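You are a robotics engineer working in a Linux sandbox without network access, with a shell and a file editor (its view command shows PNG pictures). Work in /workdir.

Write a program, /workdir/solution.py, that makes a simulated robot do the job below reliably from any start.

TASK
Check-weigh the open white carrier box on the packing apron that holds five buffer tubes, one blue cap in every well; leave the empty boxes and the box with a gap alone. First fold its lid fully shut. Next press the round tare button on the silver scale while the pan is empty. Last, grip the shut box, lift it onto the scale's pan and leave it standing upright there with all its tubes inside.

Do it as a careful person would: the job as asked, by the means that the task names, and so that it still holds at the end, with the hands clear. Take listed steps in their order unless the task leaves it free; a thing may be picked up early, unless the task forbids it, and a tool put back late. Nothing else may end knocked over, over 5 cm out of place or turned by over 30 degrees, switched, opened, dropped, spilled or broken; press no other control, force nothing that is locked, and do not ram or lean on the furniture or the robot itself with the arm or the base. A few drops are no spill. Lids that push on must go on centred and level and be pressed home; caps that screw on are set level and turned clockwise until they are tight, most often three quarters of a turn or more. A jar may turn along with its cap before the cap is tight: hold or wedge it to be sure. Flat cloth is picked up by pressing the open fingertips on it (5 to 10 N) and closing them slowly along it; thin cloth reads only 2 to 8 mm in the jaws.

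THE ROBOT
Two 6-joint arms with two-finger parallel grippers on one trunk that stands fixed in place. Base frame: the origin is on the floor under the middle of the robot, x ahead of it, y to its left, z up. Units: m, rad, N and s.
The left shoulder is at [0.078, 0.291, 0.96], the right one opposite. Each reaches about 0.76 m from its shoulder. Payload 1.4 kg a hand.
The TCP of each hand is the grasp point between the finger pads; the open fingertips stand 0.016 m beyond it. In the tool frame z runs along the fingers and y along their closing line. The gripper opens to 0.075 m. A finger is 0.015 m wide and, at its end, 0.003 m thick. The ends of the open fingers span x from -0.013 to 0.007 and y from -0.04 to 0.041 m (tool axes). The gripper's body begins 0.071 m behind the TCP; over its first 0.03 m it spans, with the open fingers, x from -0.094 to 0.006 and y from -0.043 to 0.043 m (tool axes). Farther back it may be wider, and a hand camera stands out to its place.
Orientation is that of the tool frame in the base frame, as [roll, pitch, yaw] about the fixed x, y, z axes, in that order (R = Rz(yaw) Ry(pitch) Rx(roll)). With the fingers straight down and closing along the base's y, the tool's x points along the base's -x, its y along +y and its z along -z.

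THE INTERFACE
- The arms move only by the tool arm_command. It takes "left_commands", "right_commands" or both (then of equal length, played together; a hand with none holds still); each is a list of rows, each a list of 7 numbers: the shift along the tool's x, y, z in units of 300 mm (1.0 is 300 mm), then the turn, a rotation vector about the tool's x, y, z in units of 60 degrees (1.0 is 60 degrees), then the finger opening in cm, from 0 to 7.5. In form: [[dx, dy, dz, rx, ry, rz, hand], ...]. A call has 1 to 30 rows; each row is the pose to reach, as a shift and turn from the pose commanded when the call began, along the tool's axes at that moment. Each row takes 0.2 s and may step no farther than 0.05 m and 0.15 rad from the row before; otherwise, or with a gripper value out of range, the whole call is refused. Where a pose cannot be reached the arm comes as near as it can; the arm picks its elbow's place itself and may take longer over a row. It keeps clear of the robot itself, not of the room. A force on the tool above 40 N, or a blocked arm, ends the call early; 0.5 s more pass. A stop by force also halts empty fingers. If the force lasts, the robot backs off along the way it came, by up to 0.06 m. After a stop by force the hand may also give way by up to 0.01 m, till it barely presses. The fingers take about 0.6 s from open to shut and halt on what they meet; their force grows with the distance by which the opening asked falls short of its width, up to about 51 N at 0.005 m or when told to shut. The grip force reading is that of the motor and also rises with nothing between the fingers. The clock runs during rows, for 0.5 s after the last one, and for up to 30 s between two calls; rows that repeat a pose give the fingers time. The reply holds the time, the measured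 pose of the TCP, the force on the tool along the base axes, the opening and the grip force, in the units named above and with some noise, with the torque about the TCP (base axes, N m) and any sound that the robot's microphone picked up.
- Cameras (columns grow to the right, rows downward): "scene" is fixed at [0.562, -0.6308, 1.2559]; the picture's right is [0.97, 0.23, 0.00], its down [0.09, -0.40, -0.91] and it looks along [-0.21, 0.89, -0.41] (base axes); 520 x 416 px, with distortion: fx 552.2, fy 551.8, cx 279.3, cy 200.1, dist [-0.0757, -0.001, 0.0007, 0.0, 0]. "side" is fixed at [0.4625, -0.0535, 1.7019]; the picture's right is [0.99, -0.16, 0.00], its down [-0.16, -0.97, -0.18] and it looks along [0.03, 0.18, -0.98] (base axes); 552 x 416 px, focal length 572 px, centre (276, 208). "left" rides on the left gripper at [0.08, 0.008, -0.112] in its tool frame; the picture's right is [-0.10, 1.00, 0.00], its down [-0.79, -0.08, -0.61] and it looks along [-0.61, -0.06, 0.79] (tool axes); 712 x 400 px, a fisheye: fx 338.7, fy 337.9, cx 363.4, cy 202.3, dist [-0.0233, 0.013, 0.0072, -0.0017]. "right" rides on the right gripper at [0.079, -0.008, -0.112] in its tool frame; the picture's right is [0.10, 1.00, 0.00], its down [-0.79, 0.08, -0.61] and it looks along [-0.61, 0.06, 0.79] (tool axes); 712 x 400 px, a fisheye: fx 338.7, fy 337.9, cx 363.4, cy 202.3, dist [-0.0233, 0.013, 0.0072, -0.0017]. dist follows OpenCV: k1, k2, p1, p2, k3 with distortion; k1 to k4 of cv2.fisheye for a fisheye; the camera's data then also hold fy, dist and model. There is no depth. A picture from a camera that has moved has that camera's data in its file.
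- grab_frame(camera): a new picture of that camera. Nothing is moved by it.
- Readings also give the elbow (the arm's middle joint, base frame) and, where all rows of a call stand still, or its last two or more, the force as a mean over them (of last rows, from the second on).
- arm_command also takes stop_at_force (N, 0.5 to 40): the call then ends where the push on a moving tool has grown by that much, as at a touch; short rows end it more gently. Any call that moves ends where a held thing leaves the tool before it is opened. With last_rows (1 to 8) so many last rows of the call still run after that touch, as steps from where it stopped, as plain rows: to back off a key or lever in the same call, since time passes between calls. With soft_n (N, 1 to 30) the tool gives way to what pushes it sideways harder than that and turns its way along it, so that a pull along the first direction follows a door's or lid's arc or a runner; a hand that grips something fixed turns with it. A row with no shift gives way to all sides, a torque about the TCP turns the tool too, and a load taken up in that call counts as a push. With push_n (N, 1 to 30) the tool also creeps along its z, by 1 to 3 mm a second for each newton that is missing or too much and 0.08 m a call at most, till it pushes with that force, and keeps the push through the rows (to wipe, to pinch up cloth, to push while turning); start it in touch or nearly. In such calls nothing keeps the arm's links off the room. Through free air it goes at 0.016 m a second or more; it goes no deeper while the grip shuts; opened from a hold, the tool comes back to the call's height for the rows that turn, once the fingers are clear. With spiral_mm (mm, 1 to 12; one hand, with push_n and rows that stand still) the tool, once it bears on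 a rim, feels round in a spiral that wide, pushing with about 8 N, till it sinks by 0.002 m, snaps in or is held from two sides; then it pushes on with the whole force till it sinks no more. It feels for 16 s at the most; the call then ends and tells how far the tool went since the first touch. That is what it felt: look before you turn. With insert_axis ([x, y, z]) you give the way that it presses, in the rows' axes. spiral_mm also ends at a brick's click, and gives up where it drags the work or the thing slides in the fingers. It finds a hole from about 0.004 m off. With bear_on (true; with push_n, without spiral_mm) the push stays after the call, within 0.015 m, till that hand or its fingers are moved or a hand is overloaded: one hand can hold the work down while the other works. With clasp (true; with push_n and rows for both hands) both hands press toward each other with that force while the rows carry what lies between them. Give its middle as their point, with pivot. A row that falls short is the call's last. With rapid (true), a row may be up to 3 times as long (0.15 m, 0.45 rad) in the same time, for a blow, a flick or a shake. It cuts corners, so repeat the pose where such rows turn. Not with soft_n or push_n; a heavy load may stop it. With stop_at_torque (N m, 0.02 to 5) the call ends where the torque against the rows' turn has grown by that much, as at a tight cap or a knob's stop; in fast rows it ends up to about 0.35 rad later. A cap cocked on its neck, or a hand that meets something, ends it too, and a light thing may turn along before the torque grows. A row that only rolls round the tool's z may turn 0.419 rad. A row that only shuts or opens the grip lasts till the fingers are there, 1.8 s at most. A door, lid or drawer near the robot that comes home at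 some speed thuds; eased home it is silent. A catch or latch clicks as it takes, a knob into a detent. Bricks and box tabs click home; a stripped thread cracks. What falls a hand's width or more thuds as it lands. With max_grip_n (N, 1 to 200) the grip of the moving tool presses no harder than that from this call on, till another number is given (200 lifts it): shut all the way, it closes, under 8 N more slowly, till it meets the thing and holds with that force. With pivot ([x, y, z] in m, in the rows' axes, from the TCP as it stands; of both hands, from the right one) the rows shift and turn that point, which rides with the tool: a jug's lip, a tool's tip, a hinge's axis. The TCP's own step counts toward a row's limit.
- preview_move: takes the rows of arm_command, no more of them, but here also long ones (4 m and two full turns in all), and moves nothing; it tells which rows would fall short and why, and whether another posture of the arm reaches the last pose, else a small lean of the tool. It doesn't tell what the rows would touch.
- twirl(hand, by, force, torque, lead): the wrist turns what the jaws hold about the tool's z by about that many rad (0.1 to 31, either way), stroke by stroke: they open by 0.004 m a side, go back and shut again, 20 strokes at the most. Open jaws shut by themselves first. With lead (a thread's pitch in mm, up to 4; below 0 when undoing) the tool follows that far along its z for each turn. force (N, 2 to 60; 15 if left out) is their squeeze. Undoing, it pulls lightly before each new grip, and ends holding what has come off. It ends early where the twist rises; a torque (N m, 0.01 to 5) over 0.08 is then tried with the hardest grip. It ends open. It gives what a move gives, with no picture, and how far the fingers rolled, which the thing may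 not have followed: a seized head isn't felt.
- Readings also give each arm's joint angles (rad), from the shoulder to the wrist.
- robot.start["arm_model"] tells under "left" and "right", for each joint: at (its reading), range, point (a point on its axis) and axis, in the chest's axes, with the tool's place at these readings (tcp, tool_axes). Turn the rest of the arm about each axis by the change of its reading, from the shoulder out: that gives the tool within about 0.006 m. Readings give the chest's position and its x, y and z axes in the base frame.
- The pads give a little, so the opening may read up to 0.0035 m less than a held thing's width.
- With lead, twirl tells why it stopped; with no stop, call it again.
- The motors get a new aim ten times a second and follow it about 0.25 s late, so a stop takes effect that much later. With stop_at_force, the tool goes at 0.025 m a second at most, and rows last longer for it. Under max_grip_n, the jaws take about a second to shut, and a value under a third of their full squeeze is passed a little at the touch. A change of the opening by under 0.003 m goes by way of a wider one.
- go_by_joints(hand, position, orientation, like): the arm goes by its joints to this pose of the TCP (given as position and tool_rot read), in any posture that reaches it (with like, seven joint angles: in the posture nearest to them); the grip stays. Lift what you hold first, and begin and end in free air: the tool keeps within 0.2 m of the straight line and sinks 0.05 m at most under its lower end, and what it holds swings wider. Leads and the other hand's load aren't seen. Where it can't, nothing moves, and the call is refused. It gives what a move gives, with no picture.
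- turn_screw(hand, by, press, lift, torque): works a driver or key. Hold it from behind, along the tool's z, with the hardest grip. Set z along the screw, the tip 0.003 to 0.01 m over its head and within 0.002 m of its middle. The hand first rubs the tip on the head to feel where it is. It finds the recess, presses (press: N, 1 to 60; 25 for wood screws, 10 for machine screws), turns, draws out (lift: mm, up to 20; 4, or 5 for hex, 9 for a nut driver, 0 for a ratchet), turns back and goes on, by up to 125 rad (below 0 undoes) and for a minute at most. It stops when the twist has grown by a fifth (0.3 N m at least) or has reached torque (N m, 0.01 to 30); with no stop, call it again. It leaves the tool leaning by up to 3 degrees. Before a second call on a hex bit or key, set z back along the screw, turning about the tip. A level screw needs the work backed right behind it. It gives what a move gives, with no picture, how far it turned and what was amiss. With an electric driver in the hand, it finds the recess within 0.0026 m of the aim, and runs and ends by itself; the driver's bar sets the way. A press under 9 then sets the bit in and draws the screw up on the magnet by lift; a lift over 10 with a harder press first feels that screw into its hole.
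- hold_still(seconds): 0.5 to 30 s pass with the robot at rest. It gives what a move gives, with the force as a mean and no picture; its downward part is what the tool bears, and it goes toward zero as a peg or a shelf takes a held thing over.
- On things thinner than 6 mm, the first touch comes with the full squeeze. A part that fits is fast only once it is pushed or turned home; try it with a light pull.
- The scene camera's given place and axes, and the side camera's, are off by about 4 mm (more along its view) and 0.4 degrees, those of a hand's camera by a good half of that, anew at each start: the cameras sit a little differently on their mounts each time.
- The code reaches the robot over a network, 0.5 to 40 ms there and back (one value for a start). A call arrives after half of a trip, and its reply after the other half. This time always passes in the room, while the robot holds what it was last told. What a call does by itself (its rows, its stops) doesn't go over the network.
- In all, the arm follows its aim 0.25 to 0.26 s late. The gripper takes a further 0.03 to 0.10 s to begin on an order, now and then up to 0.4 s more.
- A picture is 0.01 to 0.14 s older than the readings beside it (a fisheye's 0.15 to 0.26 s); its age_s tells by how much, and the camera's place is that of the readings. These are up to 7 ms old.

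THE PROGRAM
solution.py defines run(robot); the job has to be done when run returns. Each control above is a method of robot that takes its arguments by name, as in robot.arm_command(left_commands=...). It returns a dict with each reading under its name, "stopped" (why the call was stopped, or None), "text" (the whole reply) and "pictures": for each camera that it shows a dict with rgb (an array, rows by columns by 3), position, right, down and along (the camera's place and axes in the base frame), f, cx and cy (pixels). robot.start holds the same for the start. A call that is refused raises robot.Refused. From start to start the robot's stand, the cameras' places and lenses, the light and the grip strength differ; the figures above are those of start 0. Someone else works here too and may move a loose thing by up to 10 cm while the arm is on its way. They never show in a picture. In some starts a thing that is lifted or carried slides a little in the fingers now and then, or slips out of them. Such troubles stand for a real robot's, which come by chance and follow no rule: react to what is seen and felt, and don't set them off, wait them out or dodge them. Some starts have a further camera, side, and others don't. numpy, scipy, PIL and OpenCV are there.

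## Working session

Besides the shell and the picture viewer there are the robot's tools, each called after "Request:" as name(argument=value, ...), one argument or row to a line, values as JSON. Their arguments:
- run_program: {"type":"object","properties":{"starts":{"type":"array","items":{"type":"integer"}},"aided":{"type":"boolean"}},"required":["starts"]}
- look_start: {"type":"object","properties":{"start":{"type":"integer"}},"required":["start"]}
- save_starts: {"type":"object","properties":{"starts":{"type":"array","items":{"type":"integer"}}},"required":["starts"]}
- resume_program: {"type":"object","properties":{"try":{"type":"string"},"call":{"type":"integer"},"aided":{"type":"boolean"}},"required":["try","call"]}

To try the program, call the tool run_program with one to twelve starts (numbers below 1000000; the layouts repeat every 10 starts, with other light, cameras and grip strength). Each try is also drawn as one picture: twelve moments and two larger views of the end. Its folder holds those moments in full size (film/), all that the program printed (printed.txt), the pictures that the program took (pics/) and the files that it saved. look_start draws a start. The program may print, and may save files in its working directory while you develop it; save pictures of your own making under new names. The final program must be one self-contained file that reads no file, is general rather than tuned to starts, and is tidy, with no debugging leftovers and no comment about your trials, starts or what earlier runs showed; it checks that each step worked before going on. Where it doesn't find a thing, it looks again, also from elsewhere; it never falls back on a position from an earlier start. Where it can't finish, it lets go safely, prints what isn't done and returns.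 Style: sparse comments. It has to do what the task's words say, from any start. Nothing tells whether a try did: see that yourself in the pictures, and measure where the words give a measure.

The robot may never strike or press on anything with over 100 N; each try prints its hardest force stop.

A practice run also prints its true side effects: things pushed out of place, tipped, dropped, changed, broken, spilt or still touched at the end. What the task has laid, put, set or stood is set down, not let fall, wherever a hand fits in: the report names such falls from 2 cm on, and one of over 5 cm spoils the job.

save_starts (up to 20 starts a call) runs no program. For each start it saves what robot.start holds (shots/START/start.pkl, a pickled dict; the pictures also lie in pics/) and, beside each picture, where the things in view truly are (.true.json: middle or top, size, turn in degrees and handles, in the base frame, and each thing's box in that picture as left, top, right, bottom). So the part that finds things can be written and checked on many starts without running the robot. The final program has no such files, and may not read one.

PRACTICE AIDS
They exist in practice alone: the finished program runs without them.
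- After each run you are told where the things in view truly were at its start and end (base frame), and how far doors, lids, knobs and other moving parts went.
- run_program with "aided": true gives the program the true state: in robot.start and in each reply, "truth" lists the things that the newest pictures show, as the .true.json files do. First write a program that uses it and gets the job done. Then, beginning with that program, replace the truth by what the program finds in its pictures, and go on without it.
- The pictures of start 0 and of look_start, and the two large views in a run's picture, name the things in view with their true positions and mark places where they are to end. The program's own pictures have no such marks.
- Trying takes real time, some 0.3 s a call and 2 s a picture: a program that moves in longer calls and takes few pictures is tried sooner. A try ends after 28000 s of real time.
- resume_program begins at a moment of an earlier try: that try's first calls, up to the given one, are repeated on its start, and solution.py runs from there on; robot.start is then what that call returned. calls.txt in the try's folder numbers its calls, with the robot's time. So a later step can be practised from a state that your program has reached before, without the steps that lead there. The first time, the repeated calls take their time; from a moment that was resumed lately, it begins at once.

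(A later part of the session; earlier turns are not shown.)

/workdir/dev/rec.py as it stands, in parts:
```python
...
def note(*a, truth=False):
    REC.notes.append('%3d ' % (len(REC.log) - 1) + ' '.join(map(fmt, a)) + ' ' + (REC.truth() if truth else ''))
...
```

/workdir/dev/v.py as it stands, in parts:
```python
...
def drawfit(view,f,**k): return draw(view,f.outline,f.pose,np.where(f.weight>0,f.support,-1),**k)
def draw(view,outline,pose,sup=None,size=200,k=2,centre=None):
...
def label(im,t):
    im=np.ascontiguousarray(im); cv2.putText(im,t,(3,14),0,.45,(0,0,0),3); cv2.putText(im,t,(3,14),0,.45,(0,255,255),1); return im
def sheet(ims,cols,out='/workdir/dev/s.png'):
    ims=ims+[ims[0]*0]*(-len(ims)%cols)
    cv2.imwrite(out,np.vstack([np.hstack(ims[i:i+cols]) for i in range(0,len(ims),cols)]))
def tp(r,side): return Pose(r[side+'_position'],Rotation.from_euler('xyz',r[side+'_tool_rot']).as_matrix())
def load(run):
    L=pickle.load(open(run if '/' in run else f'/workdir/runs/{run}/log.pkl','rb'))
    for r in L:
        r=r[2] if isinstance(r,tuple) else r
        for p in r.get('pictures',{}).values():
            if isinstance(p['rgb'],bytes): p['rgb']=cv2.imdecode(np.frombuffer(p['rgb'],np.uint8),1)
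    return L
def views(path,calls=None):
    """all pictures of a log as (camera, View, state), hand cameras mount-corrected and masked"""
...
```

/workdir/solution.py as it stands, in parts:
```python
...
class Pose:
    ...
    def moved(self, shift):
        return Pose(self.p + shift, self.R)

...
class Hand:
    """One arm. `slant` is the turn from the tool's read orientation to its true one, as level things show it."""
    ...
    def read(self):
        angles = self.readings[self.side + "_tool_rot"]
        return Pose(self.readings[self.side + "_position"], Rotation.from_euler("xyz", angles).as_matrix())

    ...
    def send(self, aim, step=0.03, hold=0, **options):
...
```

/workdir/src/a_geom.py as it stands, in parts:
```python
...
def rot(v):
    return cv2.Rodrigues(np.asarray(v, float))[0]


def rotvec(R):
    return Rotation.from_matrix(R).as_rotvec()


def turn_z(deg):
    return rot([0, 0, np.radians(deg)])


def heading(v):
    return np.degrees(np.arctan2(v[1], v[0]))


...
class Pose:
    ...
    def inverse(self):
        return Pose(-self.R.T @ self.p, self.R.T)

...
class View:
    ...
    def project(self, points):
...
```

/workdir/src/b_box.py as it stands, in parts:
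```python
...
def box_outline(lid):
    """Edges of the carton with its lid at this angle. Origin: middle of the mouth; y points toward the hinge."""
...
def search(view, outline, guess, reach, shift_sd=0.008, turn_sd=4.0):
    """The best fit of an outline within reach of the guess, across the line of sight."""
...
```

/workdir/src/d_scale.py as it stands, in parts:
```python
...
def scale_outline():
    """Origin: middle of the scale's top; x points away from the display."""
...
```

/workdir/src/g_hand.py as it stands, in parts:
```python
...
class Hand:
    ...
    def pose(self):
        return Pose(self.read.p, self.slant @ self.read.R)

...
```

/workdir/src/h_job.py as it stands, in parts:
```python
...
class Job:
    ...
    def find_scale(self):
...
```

View /workdir/dev/s.png

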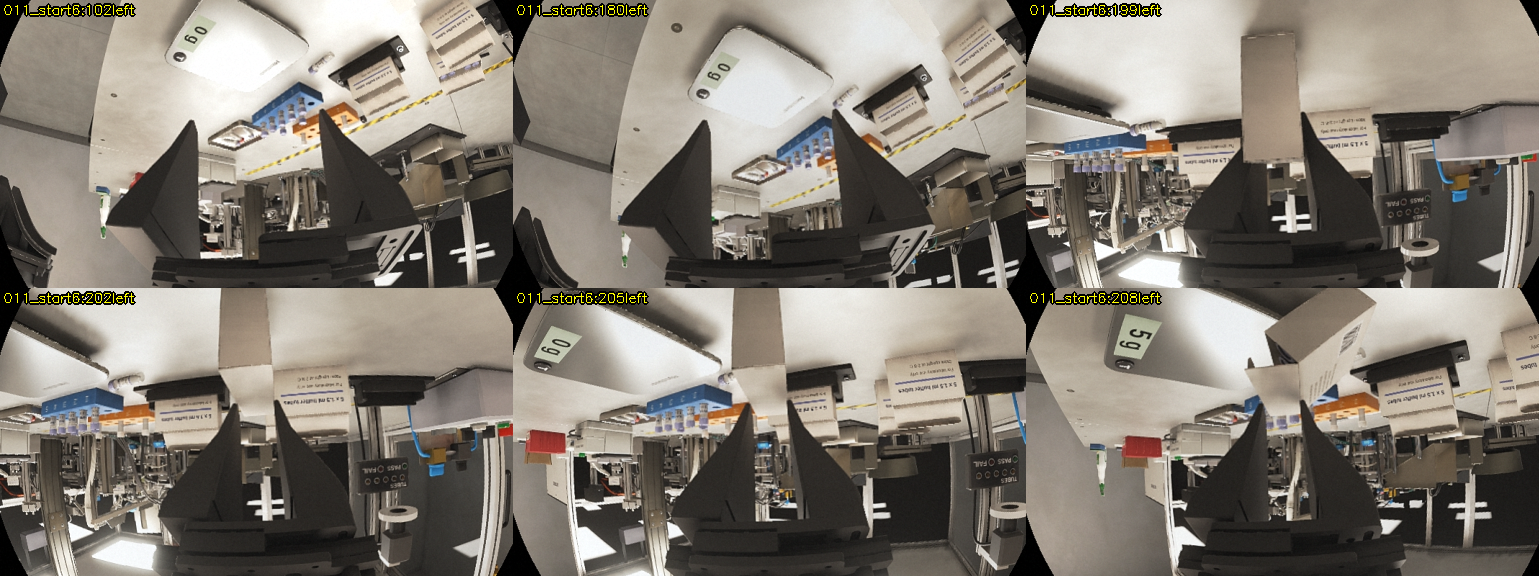

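```bash
cd /workdir/dev; python - <<'E'
from v import *
L=load('011_start6')
for k in (99,100,101,124,125,178,179,197,200,203,206):
    r=L[k][2]
    if 'left_position' in r: 
        T=tp(r,'left'); print(k,L[k][0],r['t'],T.p*1e3,np.degrees(np.arccos(-T.R[2,2])).round(1),round(heading(T.R[:,2])),np.array(r['left_joint angles']).round(2).tolist(),[ (q,r[q]) for q in r if 'reach' in q])
print(L[100][2]['text'][:900])
print(L[209][2]['text'][:300])
print(L[0][2]['arm_model']['left']['range'])
ims=[]
for n,v,st in views('/workdir/runs/011_start6/log.pkl',[102,126,180]):
    P=Pose((.57,-.05,.838),np.eye(3))
    f=find_scale(v,(.4,-.25),(.72,.15)); print(st['call'],f.score,f.pose.p*1e3,np.degrees(rotvec(f.pose.R)))
    ims.append(draw(v,scale_outline(),P,size=300,k=1)); ims.append(drawfit(v,f,size=300,k=1))
sheet(ims,6)
E
```

```text
99 arm_command 93.5 [ 306.8  241.9 1032.1] 7.8 5 [0.22, -0.01, 0.0, 1.61, 1.41, 1.61, 0.22] []
100 arm_command 96.2 [505.3  60.5 961.5] 19.2 -56 [0.47, 1.05, 0.0, 0.3, 1.49, 1.41, -0.32] [('left hand out of reach, approached as far as the arm can', "row 11 (row 11: the arm can't take that pose from this posture; short by 0.028 m and 0.087 rad)")]
101 hold_still 97.3 [507.   60.1 960.8] 19.5 -55 [0.47, 1.06, 0.0, 0.29, 1.49, 1.41, -0.32] []
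124 arm_command 133.2 [509.2  53.7 963.5] 20.1 -52 [0.49, 1.05, 0.0, 0.28, 1.48, 1.43, -0.39] [('left hand out of reach, approached as far as the arm can', 'row 11 (row 11: joint 4 at its end (1 is at the shoulder); short by 0.03 m and 0.087 rad)')]
125 hold_still 134.3 [511.4  52.7 966.6] 20.9 -51 [0.49, 1.05, 0.0, 0.28, 1.47, 1.43, -0.39] []
178 arm_command 222.3 [504.4  56.8 969.4] 19.4 -49 [0.49, 1.04, 0.0, 0.28, 1.5, 1.45, -0.36] [('left hand out of reach, approached as far as the arm can', 'row 10 (row 10: joint 4 at its end (1 is at the shoulder); short by 0.011 m and 0.035 rad)')]
179 hold_still 223.4 [505.6  56.3 973.3] 20.1 -49 [0.49, 1.04, 0.0, 0.26, 1.51, 1.45, -0.36] []
197 arm_command 241.9 [610.3 149.5 850.9] 45.0 1 [0.32, 0.78, 0.0, 1.42, 0.19, 1.82, 0.19] []
200 arm_command 245.0 [613.5 146.3 885. ] 45.1 0 [0.32, 0.74, 0.0, 1.34, 0.3, 1.8, 0.2] []
203 arm_command 247.9 [601.5  81.7 893. ] 42.8 -22 [0.38, 0.78, 0.0, 1.23, 0.39, 1.57, 0.0] []
206 arm_command 250.8 [592.4  17.1 895. ] 42.1 -44 [0.44, 0.91, 0.0, 0.98, 0.55, 1.36, -0.21] []
t: 96.2
left_position: [0.5053, 0.0605, 0.9615]
left_tool_rot: [-3.089, 0.331, 2.333]
left_force: [4.0, -1.7, -1.1]
left_wrist_torque: [0.05, 0.06, 0.04]
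left_opening: 0.075
left_finger_force: 0.0
left_joint angles: [0.468, 1.049, 0.0, 0.302, 1.494, 1.412, -0.325]
left_elbow: [0.2822, 0.1879, 1.092]
left hand out of reach, approached as far as the arm can: row 11 (row 11: the arm can't take that pose from this posture; short by 0.028 m and 0.087 rad)
right_position: [0.3073, -0.2415, 1.0307]
right_tool_rot: [3.14, 0.18, 3.136]
right_force: [1.8, 0.1, 0.9]
right_wrist_torque: [0.02, -0.01, 0.0]
right_opening: 0.075
right_finger_force: 0.1
right_joint angles: [0.22, -0.049, 0.0, 1.655, 1.36, 1.609, 0.222]
right_elbow: [0.0671, -0.298, 1.2239]
left joints allow a turn about the tool's z of: [1.745, 0.0]
chest position: [0.0001, -0.0, 0.96]
chest axes: [[1.0, 0.0, 0.0], [0.0, 1.0, 0.0], [0.0
t: 254.3
left_position: [0.5766, -0.0523, 0.8926]
left_tool_rot: [-3.093, 0.792, 2.073]
left_force: [-10.8, 5.7, -2.4]
left_wrist_torque: [-0.07, -0.09, -0.08]
left_opening: 0.0086
left_finger_force: 0.1
left_joint angles: [0.513, 1.093, 0.0, 0.653, 0.707, 1.141, -0.419]
left_elbow: [0.282, 0.1749, 
[[-2.58309, 3.01942], [-1.53589, 2.05949], [0.0, 0.0], [0.03491, 3.05433], [-1.53589, 1.53589], [0.03491, 3.10669], [-2.05949, 2.05949]]
102 0.3818419589617331 [ 698.2 -120.6  807.8] [  -3.    -0.  -101.1]
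126 0.40975862746854047 [735.  -51.9 832.3] [ -1.2  -2.7 -38.5]
180 0.6350157023728921 [558.6 -38.2 822.4] [ 2.9  3.4 -2.4]
```

View /workdir/dev/s.png

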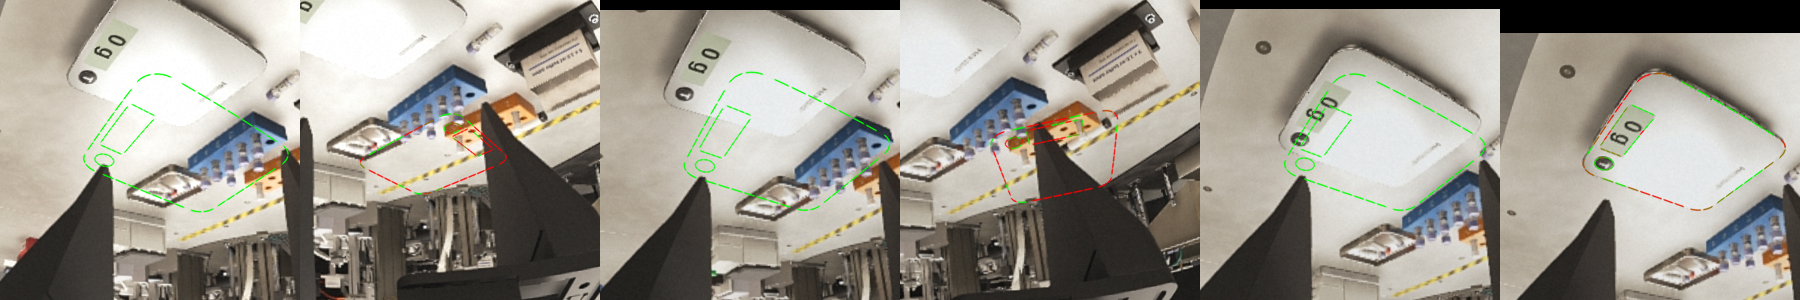

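```bash
cd /workdir/dev; python - <<'E'
from v import *
L=load('011_start6')
ims=[]
for n,v,st in views('/workdir/runs/011_start6/log.pkl',[4,102,106,109,126,130,141,145,153,168,172,180]):
    T=tp(st,'left')
    print(st['call'],v.data.get('age_s'),T.p*1e3,np.degrees(np.arccos(-T.R[2,2])).round(1),round(heading(T.R[:,2])),np.array(st['left_joint angles']).round(2).tolist(),T.inverse()(v.eye)*1e3,(v.axes[2]@T.R).round(2).tolist(), st['left_wrist_torque'])
    im=np.ascontiguousarray(v.rgb[...,::-1].astype(np.uint8))
    for o,P in((scale_outline(),Pose((.57,-.05,.838),np.eye(3))),(box_outline(0),Pose((.602,.147,.871),np.eye(3)))):
        for u in v.project(P(o.points)): cv2.polylines(im,[u.astype(np.int32)],False,(0,0,255),1)
    ims.append(label(cv2.resize(im[:300,100:620],None,fx=.72,fy=.72,interpolation=cv2.INTER_AREA),str(st['call'])))
sheet(ims,4)
E
```

```text
4 0.194 [ 401.2  140.1 1020.2] 19.6 -9 [0.45, 0.27, 0.0, 1.35, 1.19, 1.67, 0.26] [  77.1   10.5 -105.8] [-0.61, -0.06, 0.79] [-0.05, 0.04, 0.01]
102 0.212 [507.   60.1 960.8] 19.5 -55 [0.47, 1.06, 0.0, 0.29, 1.49, 1.41, -0.32] [  77.     9.7 -105.8] [-0.61, -0.06, 0.79] [0.05, 0.07, 0.03]
106 0.193 [ 402.5  136.6 1023.3] 19.1 -10 [0.45, 0.3, 0.0, 1.31, 1.22, 1.66, 0.26] [  77.    10.1 -105.5] [-0.61, -0.06, 0.79] [-0.05, 0.08, -0.05]
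109 0.221 [ 430.2   27.3 1023. ] 23.4 -10 [0.66, 0.63, 0.0, 0.82, 1.33, 1.76, 0.44] [  76.9   10.5 -105.9] [-0.61, -0.06, 0.79] [-0.01, 0.03, -0.07]
126 0.197 [511.4  52.7 966.6] 20.9 -51 [0.49, 1.05, 0.0, 0.28, 1.47, 1.43, -0.39] [  77.     9.6 -105.7] [-0.61, -0.06, 0.79] [0.04, 0.07, 0.03]
130 0.211 [ 403.5  135.4 1026.4] 20.3 -4 [0.48, 0.3, 0.0, 1.29, 1.22, 1.71, 0.27] [  76.9   10.3 -105.7] [-0.61, -0.06, 0.79] [-0.04, 0.05, 0.02]
141 0.213 [505.7  59.3 972.9] 19.6 -47 [0.49, 1.04, 0.0, 0.28, 1.5, 1.46, -0.34] [  77.2   10.1 -105.8] [-0.61, -0.06, 0.79] [0.11, 0.1, 0.05]
145 0.207 [ 405.   137.4 1023.7] 19.0 -1 [0.47, 0.33, 0.0, 1.26, 1.25, 1.71, 0.26] [  76.9   10.5 -105.9] [-0.61, -0.06, 0.79] [-0.03, 0.1, -0.01]
153 0.222 [510.   56.3 969.5] 20.8 -51 [0.48, 1.05, 0.0, 0.27, 1.48, 1.43, -0.36] [  76.6   10.  -105.8] [-0.61, -0.06, 0.79] [0.1, 0.02, 0.07]
168 0.218 [509.8  58.3 953.5] 18.9 -52 [0.48, 1.06, 0.0, 0.32, 1.46, 1.44, -0.34] [  77.1    9.9 -106. ] [-0.61, -0.06, 0.79] [0.06, 0.05, 0.01]
172 0.196 [ 401.8  139.2 1025.1] 19.1 -6 [0.46, 0.3, 0.0, 1.3, 1.23, 1.68, 0.26] [  77.1   10.3 -105.8] [-0.61, -0.06, 0.79] [-0.05, 0.06, -0.01]
180 0.21 [505.6  56.3 973.3] 20.1 -49 [0.49, 1.04, 0.0, 0.26, 1.51, 1.45, -0.36] [  76.7   10.5 -105.9] [-0.61, -0.06, 0.79] [0.07, 0.08, 0.04]
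```

View /workdir/dev/s.png

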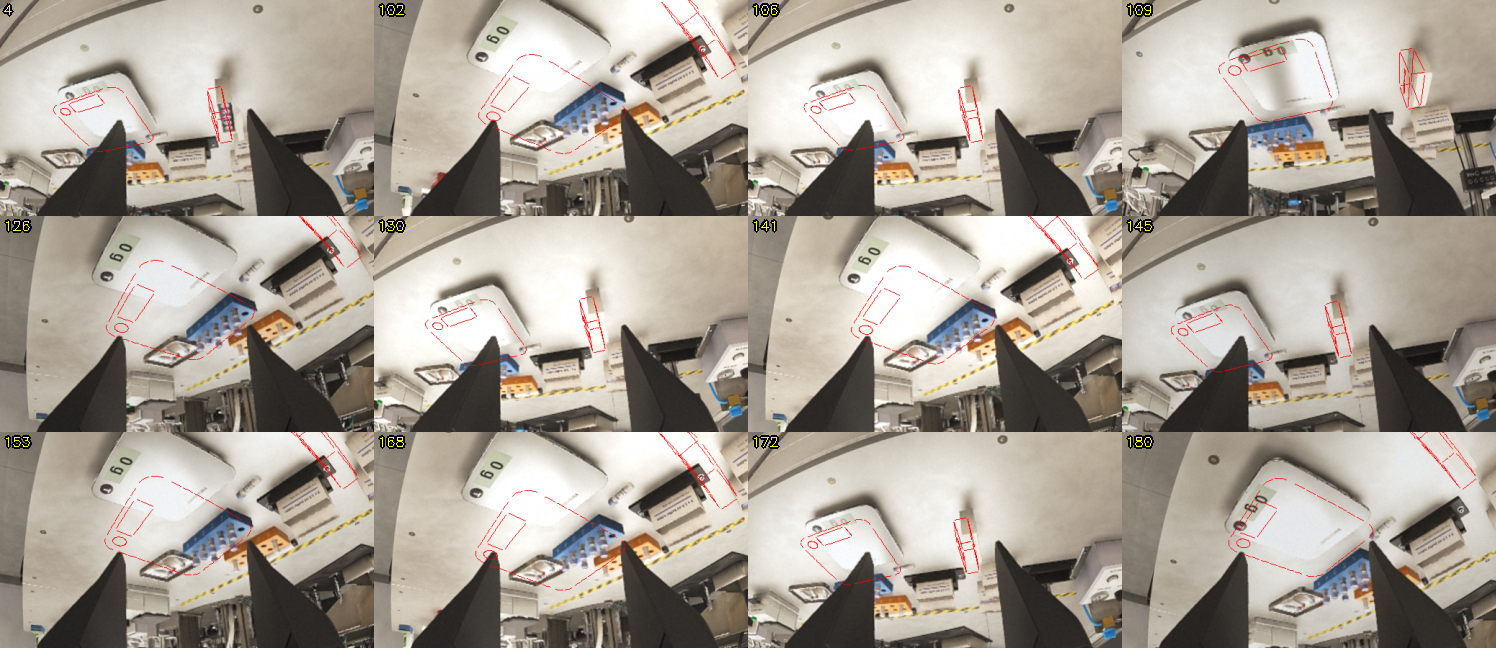

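```bash
cd /workdir/dev; cat > t16.py <<'E'
from v import *
import copy
run,side=sys.argv[1],sys.argv[2]; calls=[int(a) for a in sys.argv[3:]]
for n,v,st in views(f'/workdir/runs/{run}/log.pkl',calls):
    T=tp(st,n); S=[x for x in st['truth'] if x['name']=='check scale'][0]
    P=Pose((*S['centre'][:2],.838),turn_z(S['yaw']+90))
    fits=[]
    for d in (-12,-8,-4,0,4,8,12):
        R=rot(T.R[:,1]*np.radians(d)); g=Pose(T.p+R@(P.p-T.p),R@P.R)
        fits.append(search(v,scale_outline(),g,.024))
    f=max(fits,key=lambda f:f.score)
    W=P*f.pose.inverse()*T   # true tool
    D=T.inverse()*W
    print(st['call'],n,round(f.score,2),'tilt',np.degrees(np.arccos(-T.R[2,2])).round(1),'dp',D.p*1e3,'dr',np.degrees(rotvec(D.R)),np.array(st[n+'_joint angles']).round(2).tolist())
E
python t16.py 011_start6 left 4 80 83 86 89 102 106 109 126 141 153 168 180 202 205; python t16.py 011_start10 left $(grep -E ' scale' ../runs/011_start10/notes.txt | awk '{print $1}')
```

```text
4 left 0.59 tilt 19.6 dp [-18.5   0.2   8.6] dr [ 4.3  0.1 -1.7] [0.45, 0.27, 0.0, 1.35, 1.19, 1.67, 0.26]
80 right 0.57 tilt 20.0 dp [-0.1  4.1 -8.2] dr [2.3 0.4 2.6] [0.45, 0.27, 0.0, 1.36, 1.18, 1.66, 0.26]
83 right 0.69 tilt 20.2 dp [ 0.3  0.3 -0.8] dr [ 1.3 -0.   1.9] [0.46, 0.78, 0.0, 0.97, 1.04, 1.63, 0.1]
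86 right 0.68 tilt 20.8 dp [0.7 2.9 2.2] dr [ 1.3 -1.   2.4] [0.42, 0.78, 0.0, 1.16, 0.85, 1.58, 0.07]
89 right 0.66 tilt 20.5 dp [ 1.9  2.3 -4.2] dr [1.4 0.3 2.5] [0.42, 0.79, 0.0, 1.18, 0.82, 1.59, 0.07]
102 left 0.41 tilt 19.5 dp [ 19.7 -28.5  10.9] dr [-3.7 12.1  0.9] [0.47, 1.06, 0.0, 0.29, 1.49, 1.41, -0.32]
106 left 0.59 tilt 19.1 dp [-5.2 -5.2 -6.2] dr [ 1.5 -2.5 -1.5] [0.45, 0.3, 0.0, 1.31, 1.22, 1.66, 0.26]
109 left 0.61 tilt 23.4 dp [ -0.2  -8.5 -10.2] dr [ 1.5 -2.  -2.5] [0.66, 0.63, 0.0, 0.82, 1.33, 1.76, 0.44]
126 left 0.46 tilt 20.9 dp [-34.6  19.   -4. ] dr [ 4.3 -9.9 -1.9] [0.49, 1.05, 0.0, 0.28, 1.47, 1.43, -0.39]
141 left 0.38 tilt 19.6 dp [ 21.3 -21.   -1.2] dr [ 0.9 14.9 -0.5] [0.49, 1.04, 0.0, 0.28, 1.5, 1.46, -0.34]
153 left 0.38 tilt 20.8 dp [ 39.  -42.9   7.5] dr [-4.   8.2 -4.1] [0.48, 1.05, 0.0, 0.27, 1.48, 1.43, -0.36]
168 left 0.41 tilt 18.9 dp [ 30.1 -33.5  -1. ] dr [-1.4  8.6 -4.4] [0.48, 1.06, 0.0, 0.32, 1.46, 1.44, -0.34]
180 left 0.64 tilt 20.1 dp [-6.  -5.6 -4.2] dr [-1.5 -4.7 -2.1] [0.49, 1.04, 0.0, 0.26, 1.51, 1.45, -0.36]
202 left 0.5 tilt 45.1 dp [ -2.2   0.2 -15. ] dr [ 2.7 -1.4 -0.4] [0.32, 0.74, 0.0, 1.34, 0.3, 1.8, 0.2]
205 left 0.68 tilt 42.8 dp [-1.1 -7.8 -4.3] dr [ 1.  -3.5 -2.3] [0.38, 0.78, 0.0, 1.23, 0.39, 1.57, 0.0]
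84 right 0.67 tilt 19.8 dp [ 2.4  1.4 -2.5] dr [ 0.6  0.  -1.2] [0.45, 0.27, 0.0, 1.36, 1.18, 1.67, 0.26]
87 right 0.73 tilt 20.7 dp [0.4 1.3 1.4] dr [ 0.3 -0.4 -2.2] [0.44, 0.78, 0.0, 0.97, 1.03, 1.62, 0.09]
90 right 0.68 tilt 21.1 dp [0.2 0.2 2.1] dr [-0.1 -0.2 -2.2] [0.42, 0.76, 0.0, 1.17, 0.84, 1.57, 0.07]
93 right 0.66 tilt 20.7 dp [-0.4 -1.7  2.3] dr [-0.1 -0.6 -1.4] [0.42, 0.78, 0.0, 1.18, 0.82, 1.59, 0.08]
108 left 0.52 tilt 24.9 dp [26.9 -5.4 13.2] dr [ 1.   5.8 -3.2] [0.48, 1.02, 0.0, 0.33, 1.38, 1.41, -0.44]
116 right 0.71 tilt 20.2 dp [ 2.3  1.3 -2.7] dr [ 0.6  0.  -1.4] [0.44, 0.26, 0.0, 1.38, 1.17, 1.65, 0.26]
120 left 0.5 tilt 26.1 dp [14.4 -1.6 -0.5] dr [-0.1  2.9 -2.7] [0.48, 1.07, 0.0, 0.29, 1.38, 1.37, -0.47]
153 left 0.66 tilt 52.7 dp [12.6  3.3  0.5] dr [-0.   2.5 -3. ] [0.52, 1.0, 0.0, 0.88, 0.42, 1.14, -0.42]
157 left 0.64 tilt 55.2 dp [13.1  0.2  5.1] dr [ 1.1  3.9 -3. ] [0.5, 0.94, 0.0, 1.06, 0.26, 1.11, -0.39]
171 left 0.5 tilt 36.6 dp [ 21.8 -13.6  14.6] dr [-0.7  5.8 -3. ] [0.49, 1.08, 0.0, 0.34, 1.15, 1.26, -0.51]
```

```bash
cd /workdir/dev; sed -i 's/for d in (-12,-8,-4,0,4,8,12):/for d in (-8,-4,0,4,8):/; s/g,.024))/g,.06))/' t16.py; sed -i 's/^    f=max(fits,key=lambda f:f.score)/    f=max(fits,key=lambda f:f.score); f=max(f,search(v,scale_outline(),f.pose,.012,.02,6),key=lambda f:f.score); ims.append(drawfit(v,f,size=260,k=1))/; s/^for n,v,st/ims=[]\nfor n,v,st/' t16.py; echo "sheet(ims,6)" >> t16.py; python t16.py 011_start10 left 108 120 171;  python t16.py 011_start6 left 102 126 141 153 168 180
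```

```text
108 left 0.52 tilt 24.9 dp [27.  -5.4 13.4] dr [ 1.1  5.6 -3.2] [0.48, 1.02, 0.0, 0.33, 1.38, 1.41, -0.44]
120 left 0.5 tilt 26.1 dp [14.4 -1.6 -0.5] dr [-0.1  2.9 -2.7] [0.48, 1.07, 0.0, 0.29, 1.38, 1.37, -0.47]
171 left 0.59 tilt 36.6 dp [28.5 -5.5  7.1] dr [ 1.5  5.1 -3.5] [0.49, 1.08, 0.0, 0.34, 1.15, 1.26, -0.51]
102 left 0.61 tilt 19.5 dp [-29.8  -2.5 -39.9] dr [ -3.5 -11.9  -0.5] [0.47, 1.06, 0.0, 0.29, 1.49, 1.41, -0.32]
126 left 0.61 tilt 20.9 dp [-27.2   0.6 -31.6] dr [ -3.7 -10.5  -0.9] [0.49, 1.05, 0.0, 0.28, 1.47, 1.43, -0.39]
141 left 0.59 tilt 19.6 dp [-26.7  -0.4 -32.1] dr [ -3.  -10.2  -1.2] [0.49, 1.04, 0.0, 0.28, 1.5, 1.46, -0.34]
153 left 0.61 tilt 20.8 dp [-26.7  -1.6 -34.1] dr [ -3.8 -10.7  -0.9] [0.48, 1.05, 0.0, 0.27, 1.48, 1.43, -0.36]
168 left 0.61 tilt 18.9 dp [-30.8  -0.7 -39.7] dr [ -3.8 -12.6  -0.8] [0.48, 1.06, 0.0, 0.32, 1.46, 1.44, -0.34]
180 left 0.64 tilt 20.1 dp [-6.2 -5.6 -4.5] dr [-1.5 -4.6 -2.1] [0.49, 1.04, 0.0, 0.26, 1.51, 1.45, -0.36]
```

View /workdir/dev/s.png

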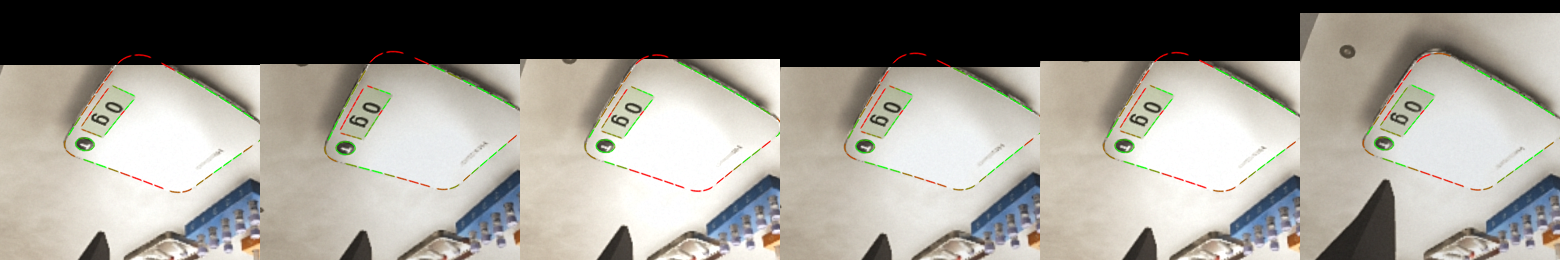

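```bash
cd /workdir
cat > dev/e8.py <<'E'
def run(robot):
    hand = Hand(robot, 'left', dict(robot.start)); hand.grip = 0
    hand.aim = hand.read.moved((0, 0, .004))
    def log(tag):
        b = [x for x in hand.readings['truth'] if x['name'] == 'carrier box' and x['centre'][0] < .66][0]
        note(tag, hand.readings['t'], hand.read.p * 1e3, (np.array(b['centre']) - hand.read.p) * 1e3, b['tilt'], hand.opening * 1e3, hand.readings['left_finger_force'])
    try:
        log('0')
        for k in range(5):
            hand.send(hand.aim.moved((0, 0, .008)), step=.004); log('up')
        for k in range(16):
            hand.send(hand.aim.moved(np.array((-.02, -.015, 0)) * (1 if k % 4 < 2 else -1)), step=.008); log('side')
    except Setback as e:
        log(str(e))
E
cat src/[a-g]_*.py dev/e8.py dev/rec.py > solution.py; sed -n '195,200p' runs/011_start6/calls.txt | cut -c1-120; cd dev; python - <<'E'
from v import *
L=load('011_start10')
for k in (106,107,118,119,169,170): print(k,L[k][0],[(q,L[k][2][q]) for q in L[k][2] if 'reach' in q])
E
```

```text
195 238.0 s arm_command
196 239.2 s arm_command
197 241.9 s arm_command
198 242.9 s hold_still
199 242.9 s grab_frame
200 245.0 s arm_command
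106 arm_command [('left hand out of reach, approached as far as the arm can', "row 11 (row 11: the arm can't take that pose from this posture; short by 0.008 m and 0.035 rad)")]
107 hold_still []
118 arm_command [('left hand out of reach, approached as far as the arm can', "row 12 (row 12: the arm can't take that pose from this posture; short by 0.024 m and 0.07 rad)")]
119 hold_still []
169 arm_command [('left hand out of reach, approached as far as the arm can', "row 5 (row 5: the arm can't take that pose from this posture; short by 0.01 m and 0.087 rad)")]
170 hold_still []
```

Request:
resume_program(
  try="011_start6",
  call=197,
  aided=true,
)

```text
start 6: the program ran to its end; ended at 269 s after 21 calls; force stops 0; side effects: box is still touched; box/lid is still touched; picture: runs/012_start6/film.png
truly, at the start (base frame, m): box lid middle [0.6, 0.167, 0.883], turned to 120.0 degrees (shut 0.0, open 115.0); check scale tare button middle [0.512, -0.095, 0.839], slid to -0.0 (shut 0.0, open 0.002); carrier box middle [0.6, 0.15, 0.845], turned 0.0 degrees; check scale pan top [0.588, -0.05, 0.838], turned -90.0 degrees; packed small tube middle [0.57, 0.15, 0.845], turned 0.0 degrees; packed small tube middle [0.585, 0.15, 0.845], turned 37.0 degrees; check scale middle [0.57, -0.05, 0.829], turned -90.0 degrees; packed small tube middle [0.6, 0.15, 0.845], turned 74.0 degrees; packed small tube middle [0.615, 0.15, 0.845], turned 111.0 degrees; packed small tube middle [0.63, 0.15, 0.845], turned 148.0 degrees
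truly, at the end (base frame, m): box lid middle [0.601, 0.14, 0.894], turned to 0.0 degrees (shut 0.0, open 115.0); check scale tare button middle [0.512, -0.095, 0.839], slid to -0.0 (shut 0.0, open 0.002); carrier box middle [0.605, 0.142, 0.869], turned 0.0 degrees; check scale pan top [0.588, -0.05, 0.838], turned -90.0 degrees; packed small tube middle [0.605, 0.142, 0.869], turned 76.0 degrees; packed small tube middle [0.62, 0.143, 0.871], turned 111.0 degrees; packed small tube middle [0.59, 0.143, 0.866], turned 38.0 degrees; packed small tube middle [0.635, 0.143, 0.874], turned 148.0 degrees; packed small tube middle [0.575, 0.143, 0.864], turned 1.0 degrees; carrier box middle [0.735, 0.195, 0.845], turned -82.0 degrees; box lid middle [0.752, 0.197, 0.883], turned to 120.0 degrees (shut 0.0, open 115.0); carrier box middle [0.75, 0.05, 0.851], turned -90.0 degrees; loose small tube middle [0.69, -0.002, 0.826], turned 1.0 degrees; box lid middle [0.767, 0.05, 0.889], turned to 120.0 degrees (shut 0.0, open 115.0); check scale middle [0.57, -0.05, 0.829], turned -90.0 degrees; packed small tube middle [0.812, 0.15, 0.845], turned 52.0 degrees
truly, parts that move: box lid turns from 0 (shut) to 115 (open) degrees: 120 at the start, -0 to 120 on the way, -0 at the end; check scale tare button slides from 0 (shut) to 2 (open) mm: -0 at the start, -0 to 2 on the way, -0 at the end; box lid turns from 0 (shut) to 115 (open) degrees: 120 at the start, 120 to 120 on the way, 120 at the end; box lid turns from 0 (shut) to 115 (open) degrees: 120 at the start, 120 to 120 on the way, 120 at the end; top drawer slides from 0 (shut) to 340 (open) mm: 0 at the start, 0 to 0 on the way, 0 at the end; box lid turns from 0 (shut) to 115 (open) degrees: 120 at the start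, 120 to 120 on the way, 120 at the end; box lid turns from 0 (shut) to 115 (open) degrees: 113.6 at the start, 113.5 to 113.6 on the way, 113.5 at the end; box lid turns from 0 (shut) to 115 (open) degrees: 95.1 at the start, 18.3 to 95.1 on the way, 18.3 at the end
```

```bash
cd /workdir && ls && wc -l src/* && cat dev/build.sh && cat runs/012_start6/notes.txt
```

```text
__pycache__
dev
pics
runs
shots
solution.py
src
start0
  138 src/a_geom.py
  294 src/b_box.py
   43 src/c_tips.py
   60 src/d_scale.py
  149 src/g_hand.py
  398 src/h_job.py
 1082 total
#!/bin/sh
cd /workdir
if [ "$1" = final ]; then cat src/[a-h]_*.py | grep -v '#dev$' > solution.py; else cat src/[a-h]_*.py dev/rec.py > solution.py; fi
python -m py_compile solution.py
  0 0 241.9 [610.4 149.5 850.8] [-8.4 -2.5 -4.8] 0 21.6 11.4 
  1 up 243.0 [608.5 150.1 851.9] [-8.5 -2.1 -5.9] 1 21.6 12.1 
  2 up 244.2 [608.1 149.9 858.5] [-9.1 -1.9 -5.5] 1 21.6 10.9 
  3 up 245.3 [607.8 150.  868.7] [ -6.8  -2.  -21.7] 0 21.8 12.1 
  4 up 246.4 [607.5 150.3 874.9] [ -6.5  -2.3 -21.9] 0 21.6 12.3 
  5 up 247.6 [607.7 150.  882.7] [ -6.7  -2.  -21.7] 0 21.6 11.2 
  6 side 248.9 [588.4 133.7 886.7] [ -7.4  -2.7 -21.7] 0 21.6 11.6 
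  7 side 250.2 [569.5 119.  889.5] [ -6.5  -4.  -21.5] 0 21.6 11.5 
  8 side 251.6 [587.  133.9 896.7] [ -7.   -5.9 -20.7] 1 21.6 11.2 
  9 side 252.9 [607.9 148.4 897.6] [ -6.9  -4.4 -20.6] 2 21.6 12.2 
 10 side 254.2 [589.1 134.1 887. ] [ -7.1  -3.1 -22. ] 0 21.6 12.1 
 11 side 255.6 [570.2 119.6 888.4] [ -7.2  -3.6 -21.4] 0 21.6 12.5 
 12 side 256.9 [587.5 133.7 898.2] [ -7.5  -5.7 -21.2] 1 21.6 12.3 
 13 side 258.2 [608.3 147.3 897.4] [ -7.3  -5.3 -20.4] 2 21.6 11.9 
 14 side 259.6 [589.7 133.7 887.4] [ -4.7  -2.7 -27.4] 4 21.4 11.5 
 15 side 260.9 [568.8 119.1 888.1] [ -4.8  -3.1 -27.1] 4 21.4 11.1 
 16 side 262.2 [587.3 133.5 897.7] [ -4.3  -5.5 -29.7] 9 21.4 10.7 
 17 side 263.6 [607.8 147.8 897.2] [ -3.8  -4.8 -29.2] 9 21.4 11.3 
 18 side 264.9 [588.7 134.8 887.8] [ -3.7  -2.8 -30.8] 8 21.4 11.1 
 19 side 266.2 [568.8 120.1 888.9] [ -3.8  -4.1 -30.9] 8 21.4 11.2 
 20 side 267.6 [587.6 131.7 897. ] [ -4.6  -4.7 -30. ] 9 21.4 11.6 
 21 side 268.9 [608.9 147.7 898.4] [ -3.9  -5.7 -29.4] 9 21.4 10.7 
```

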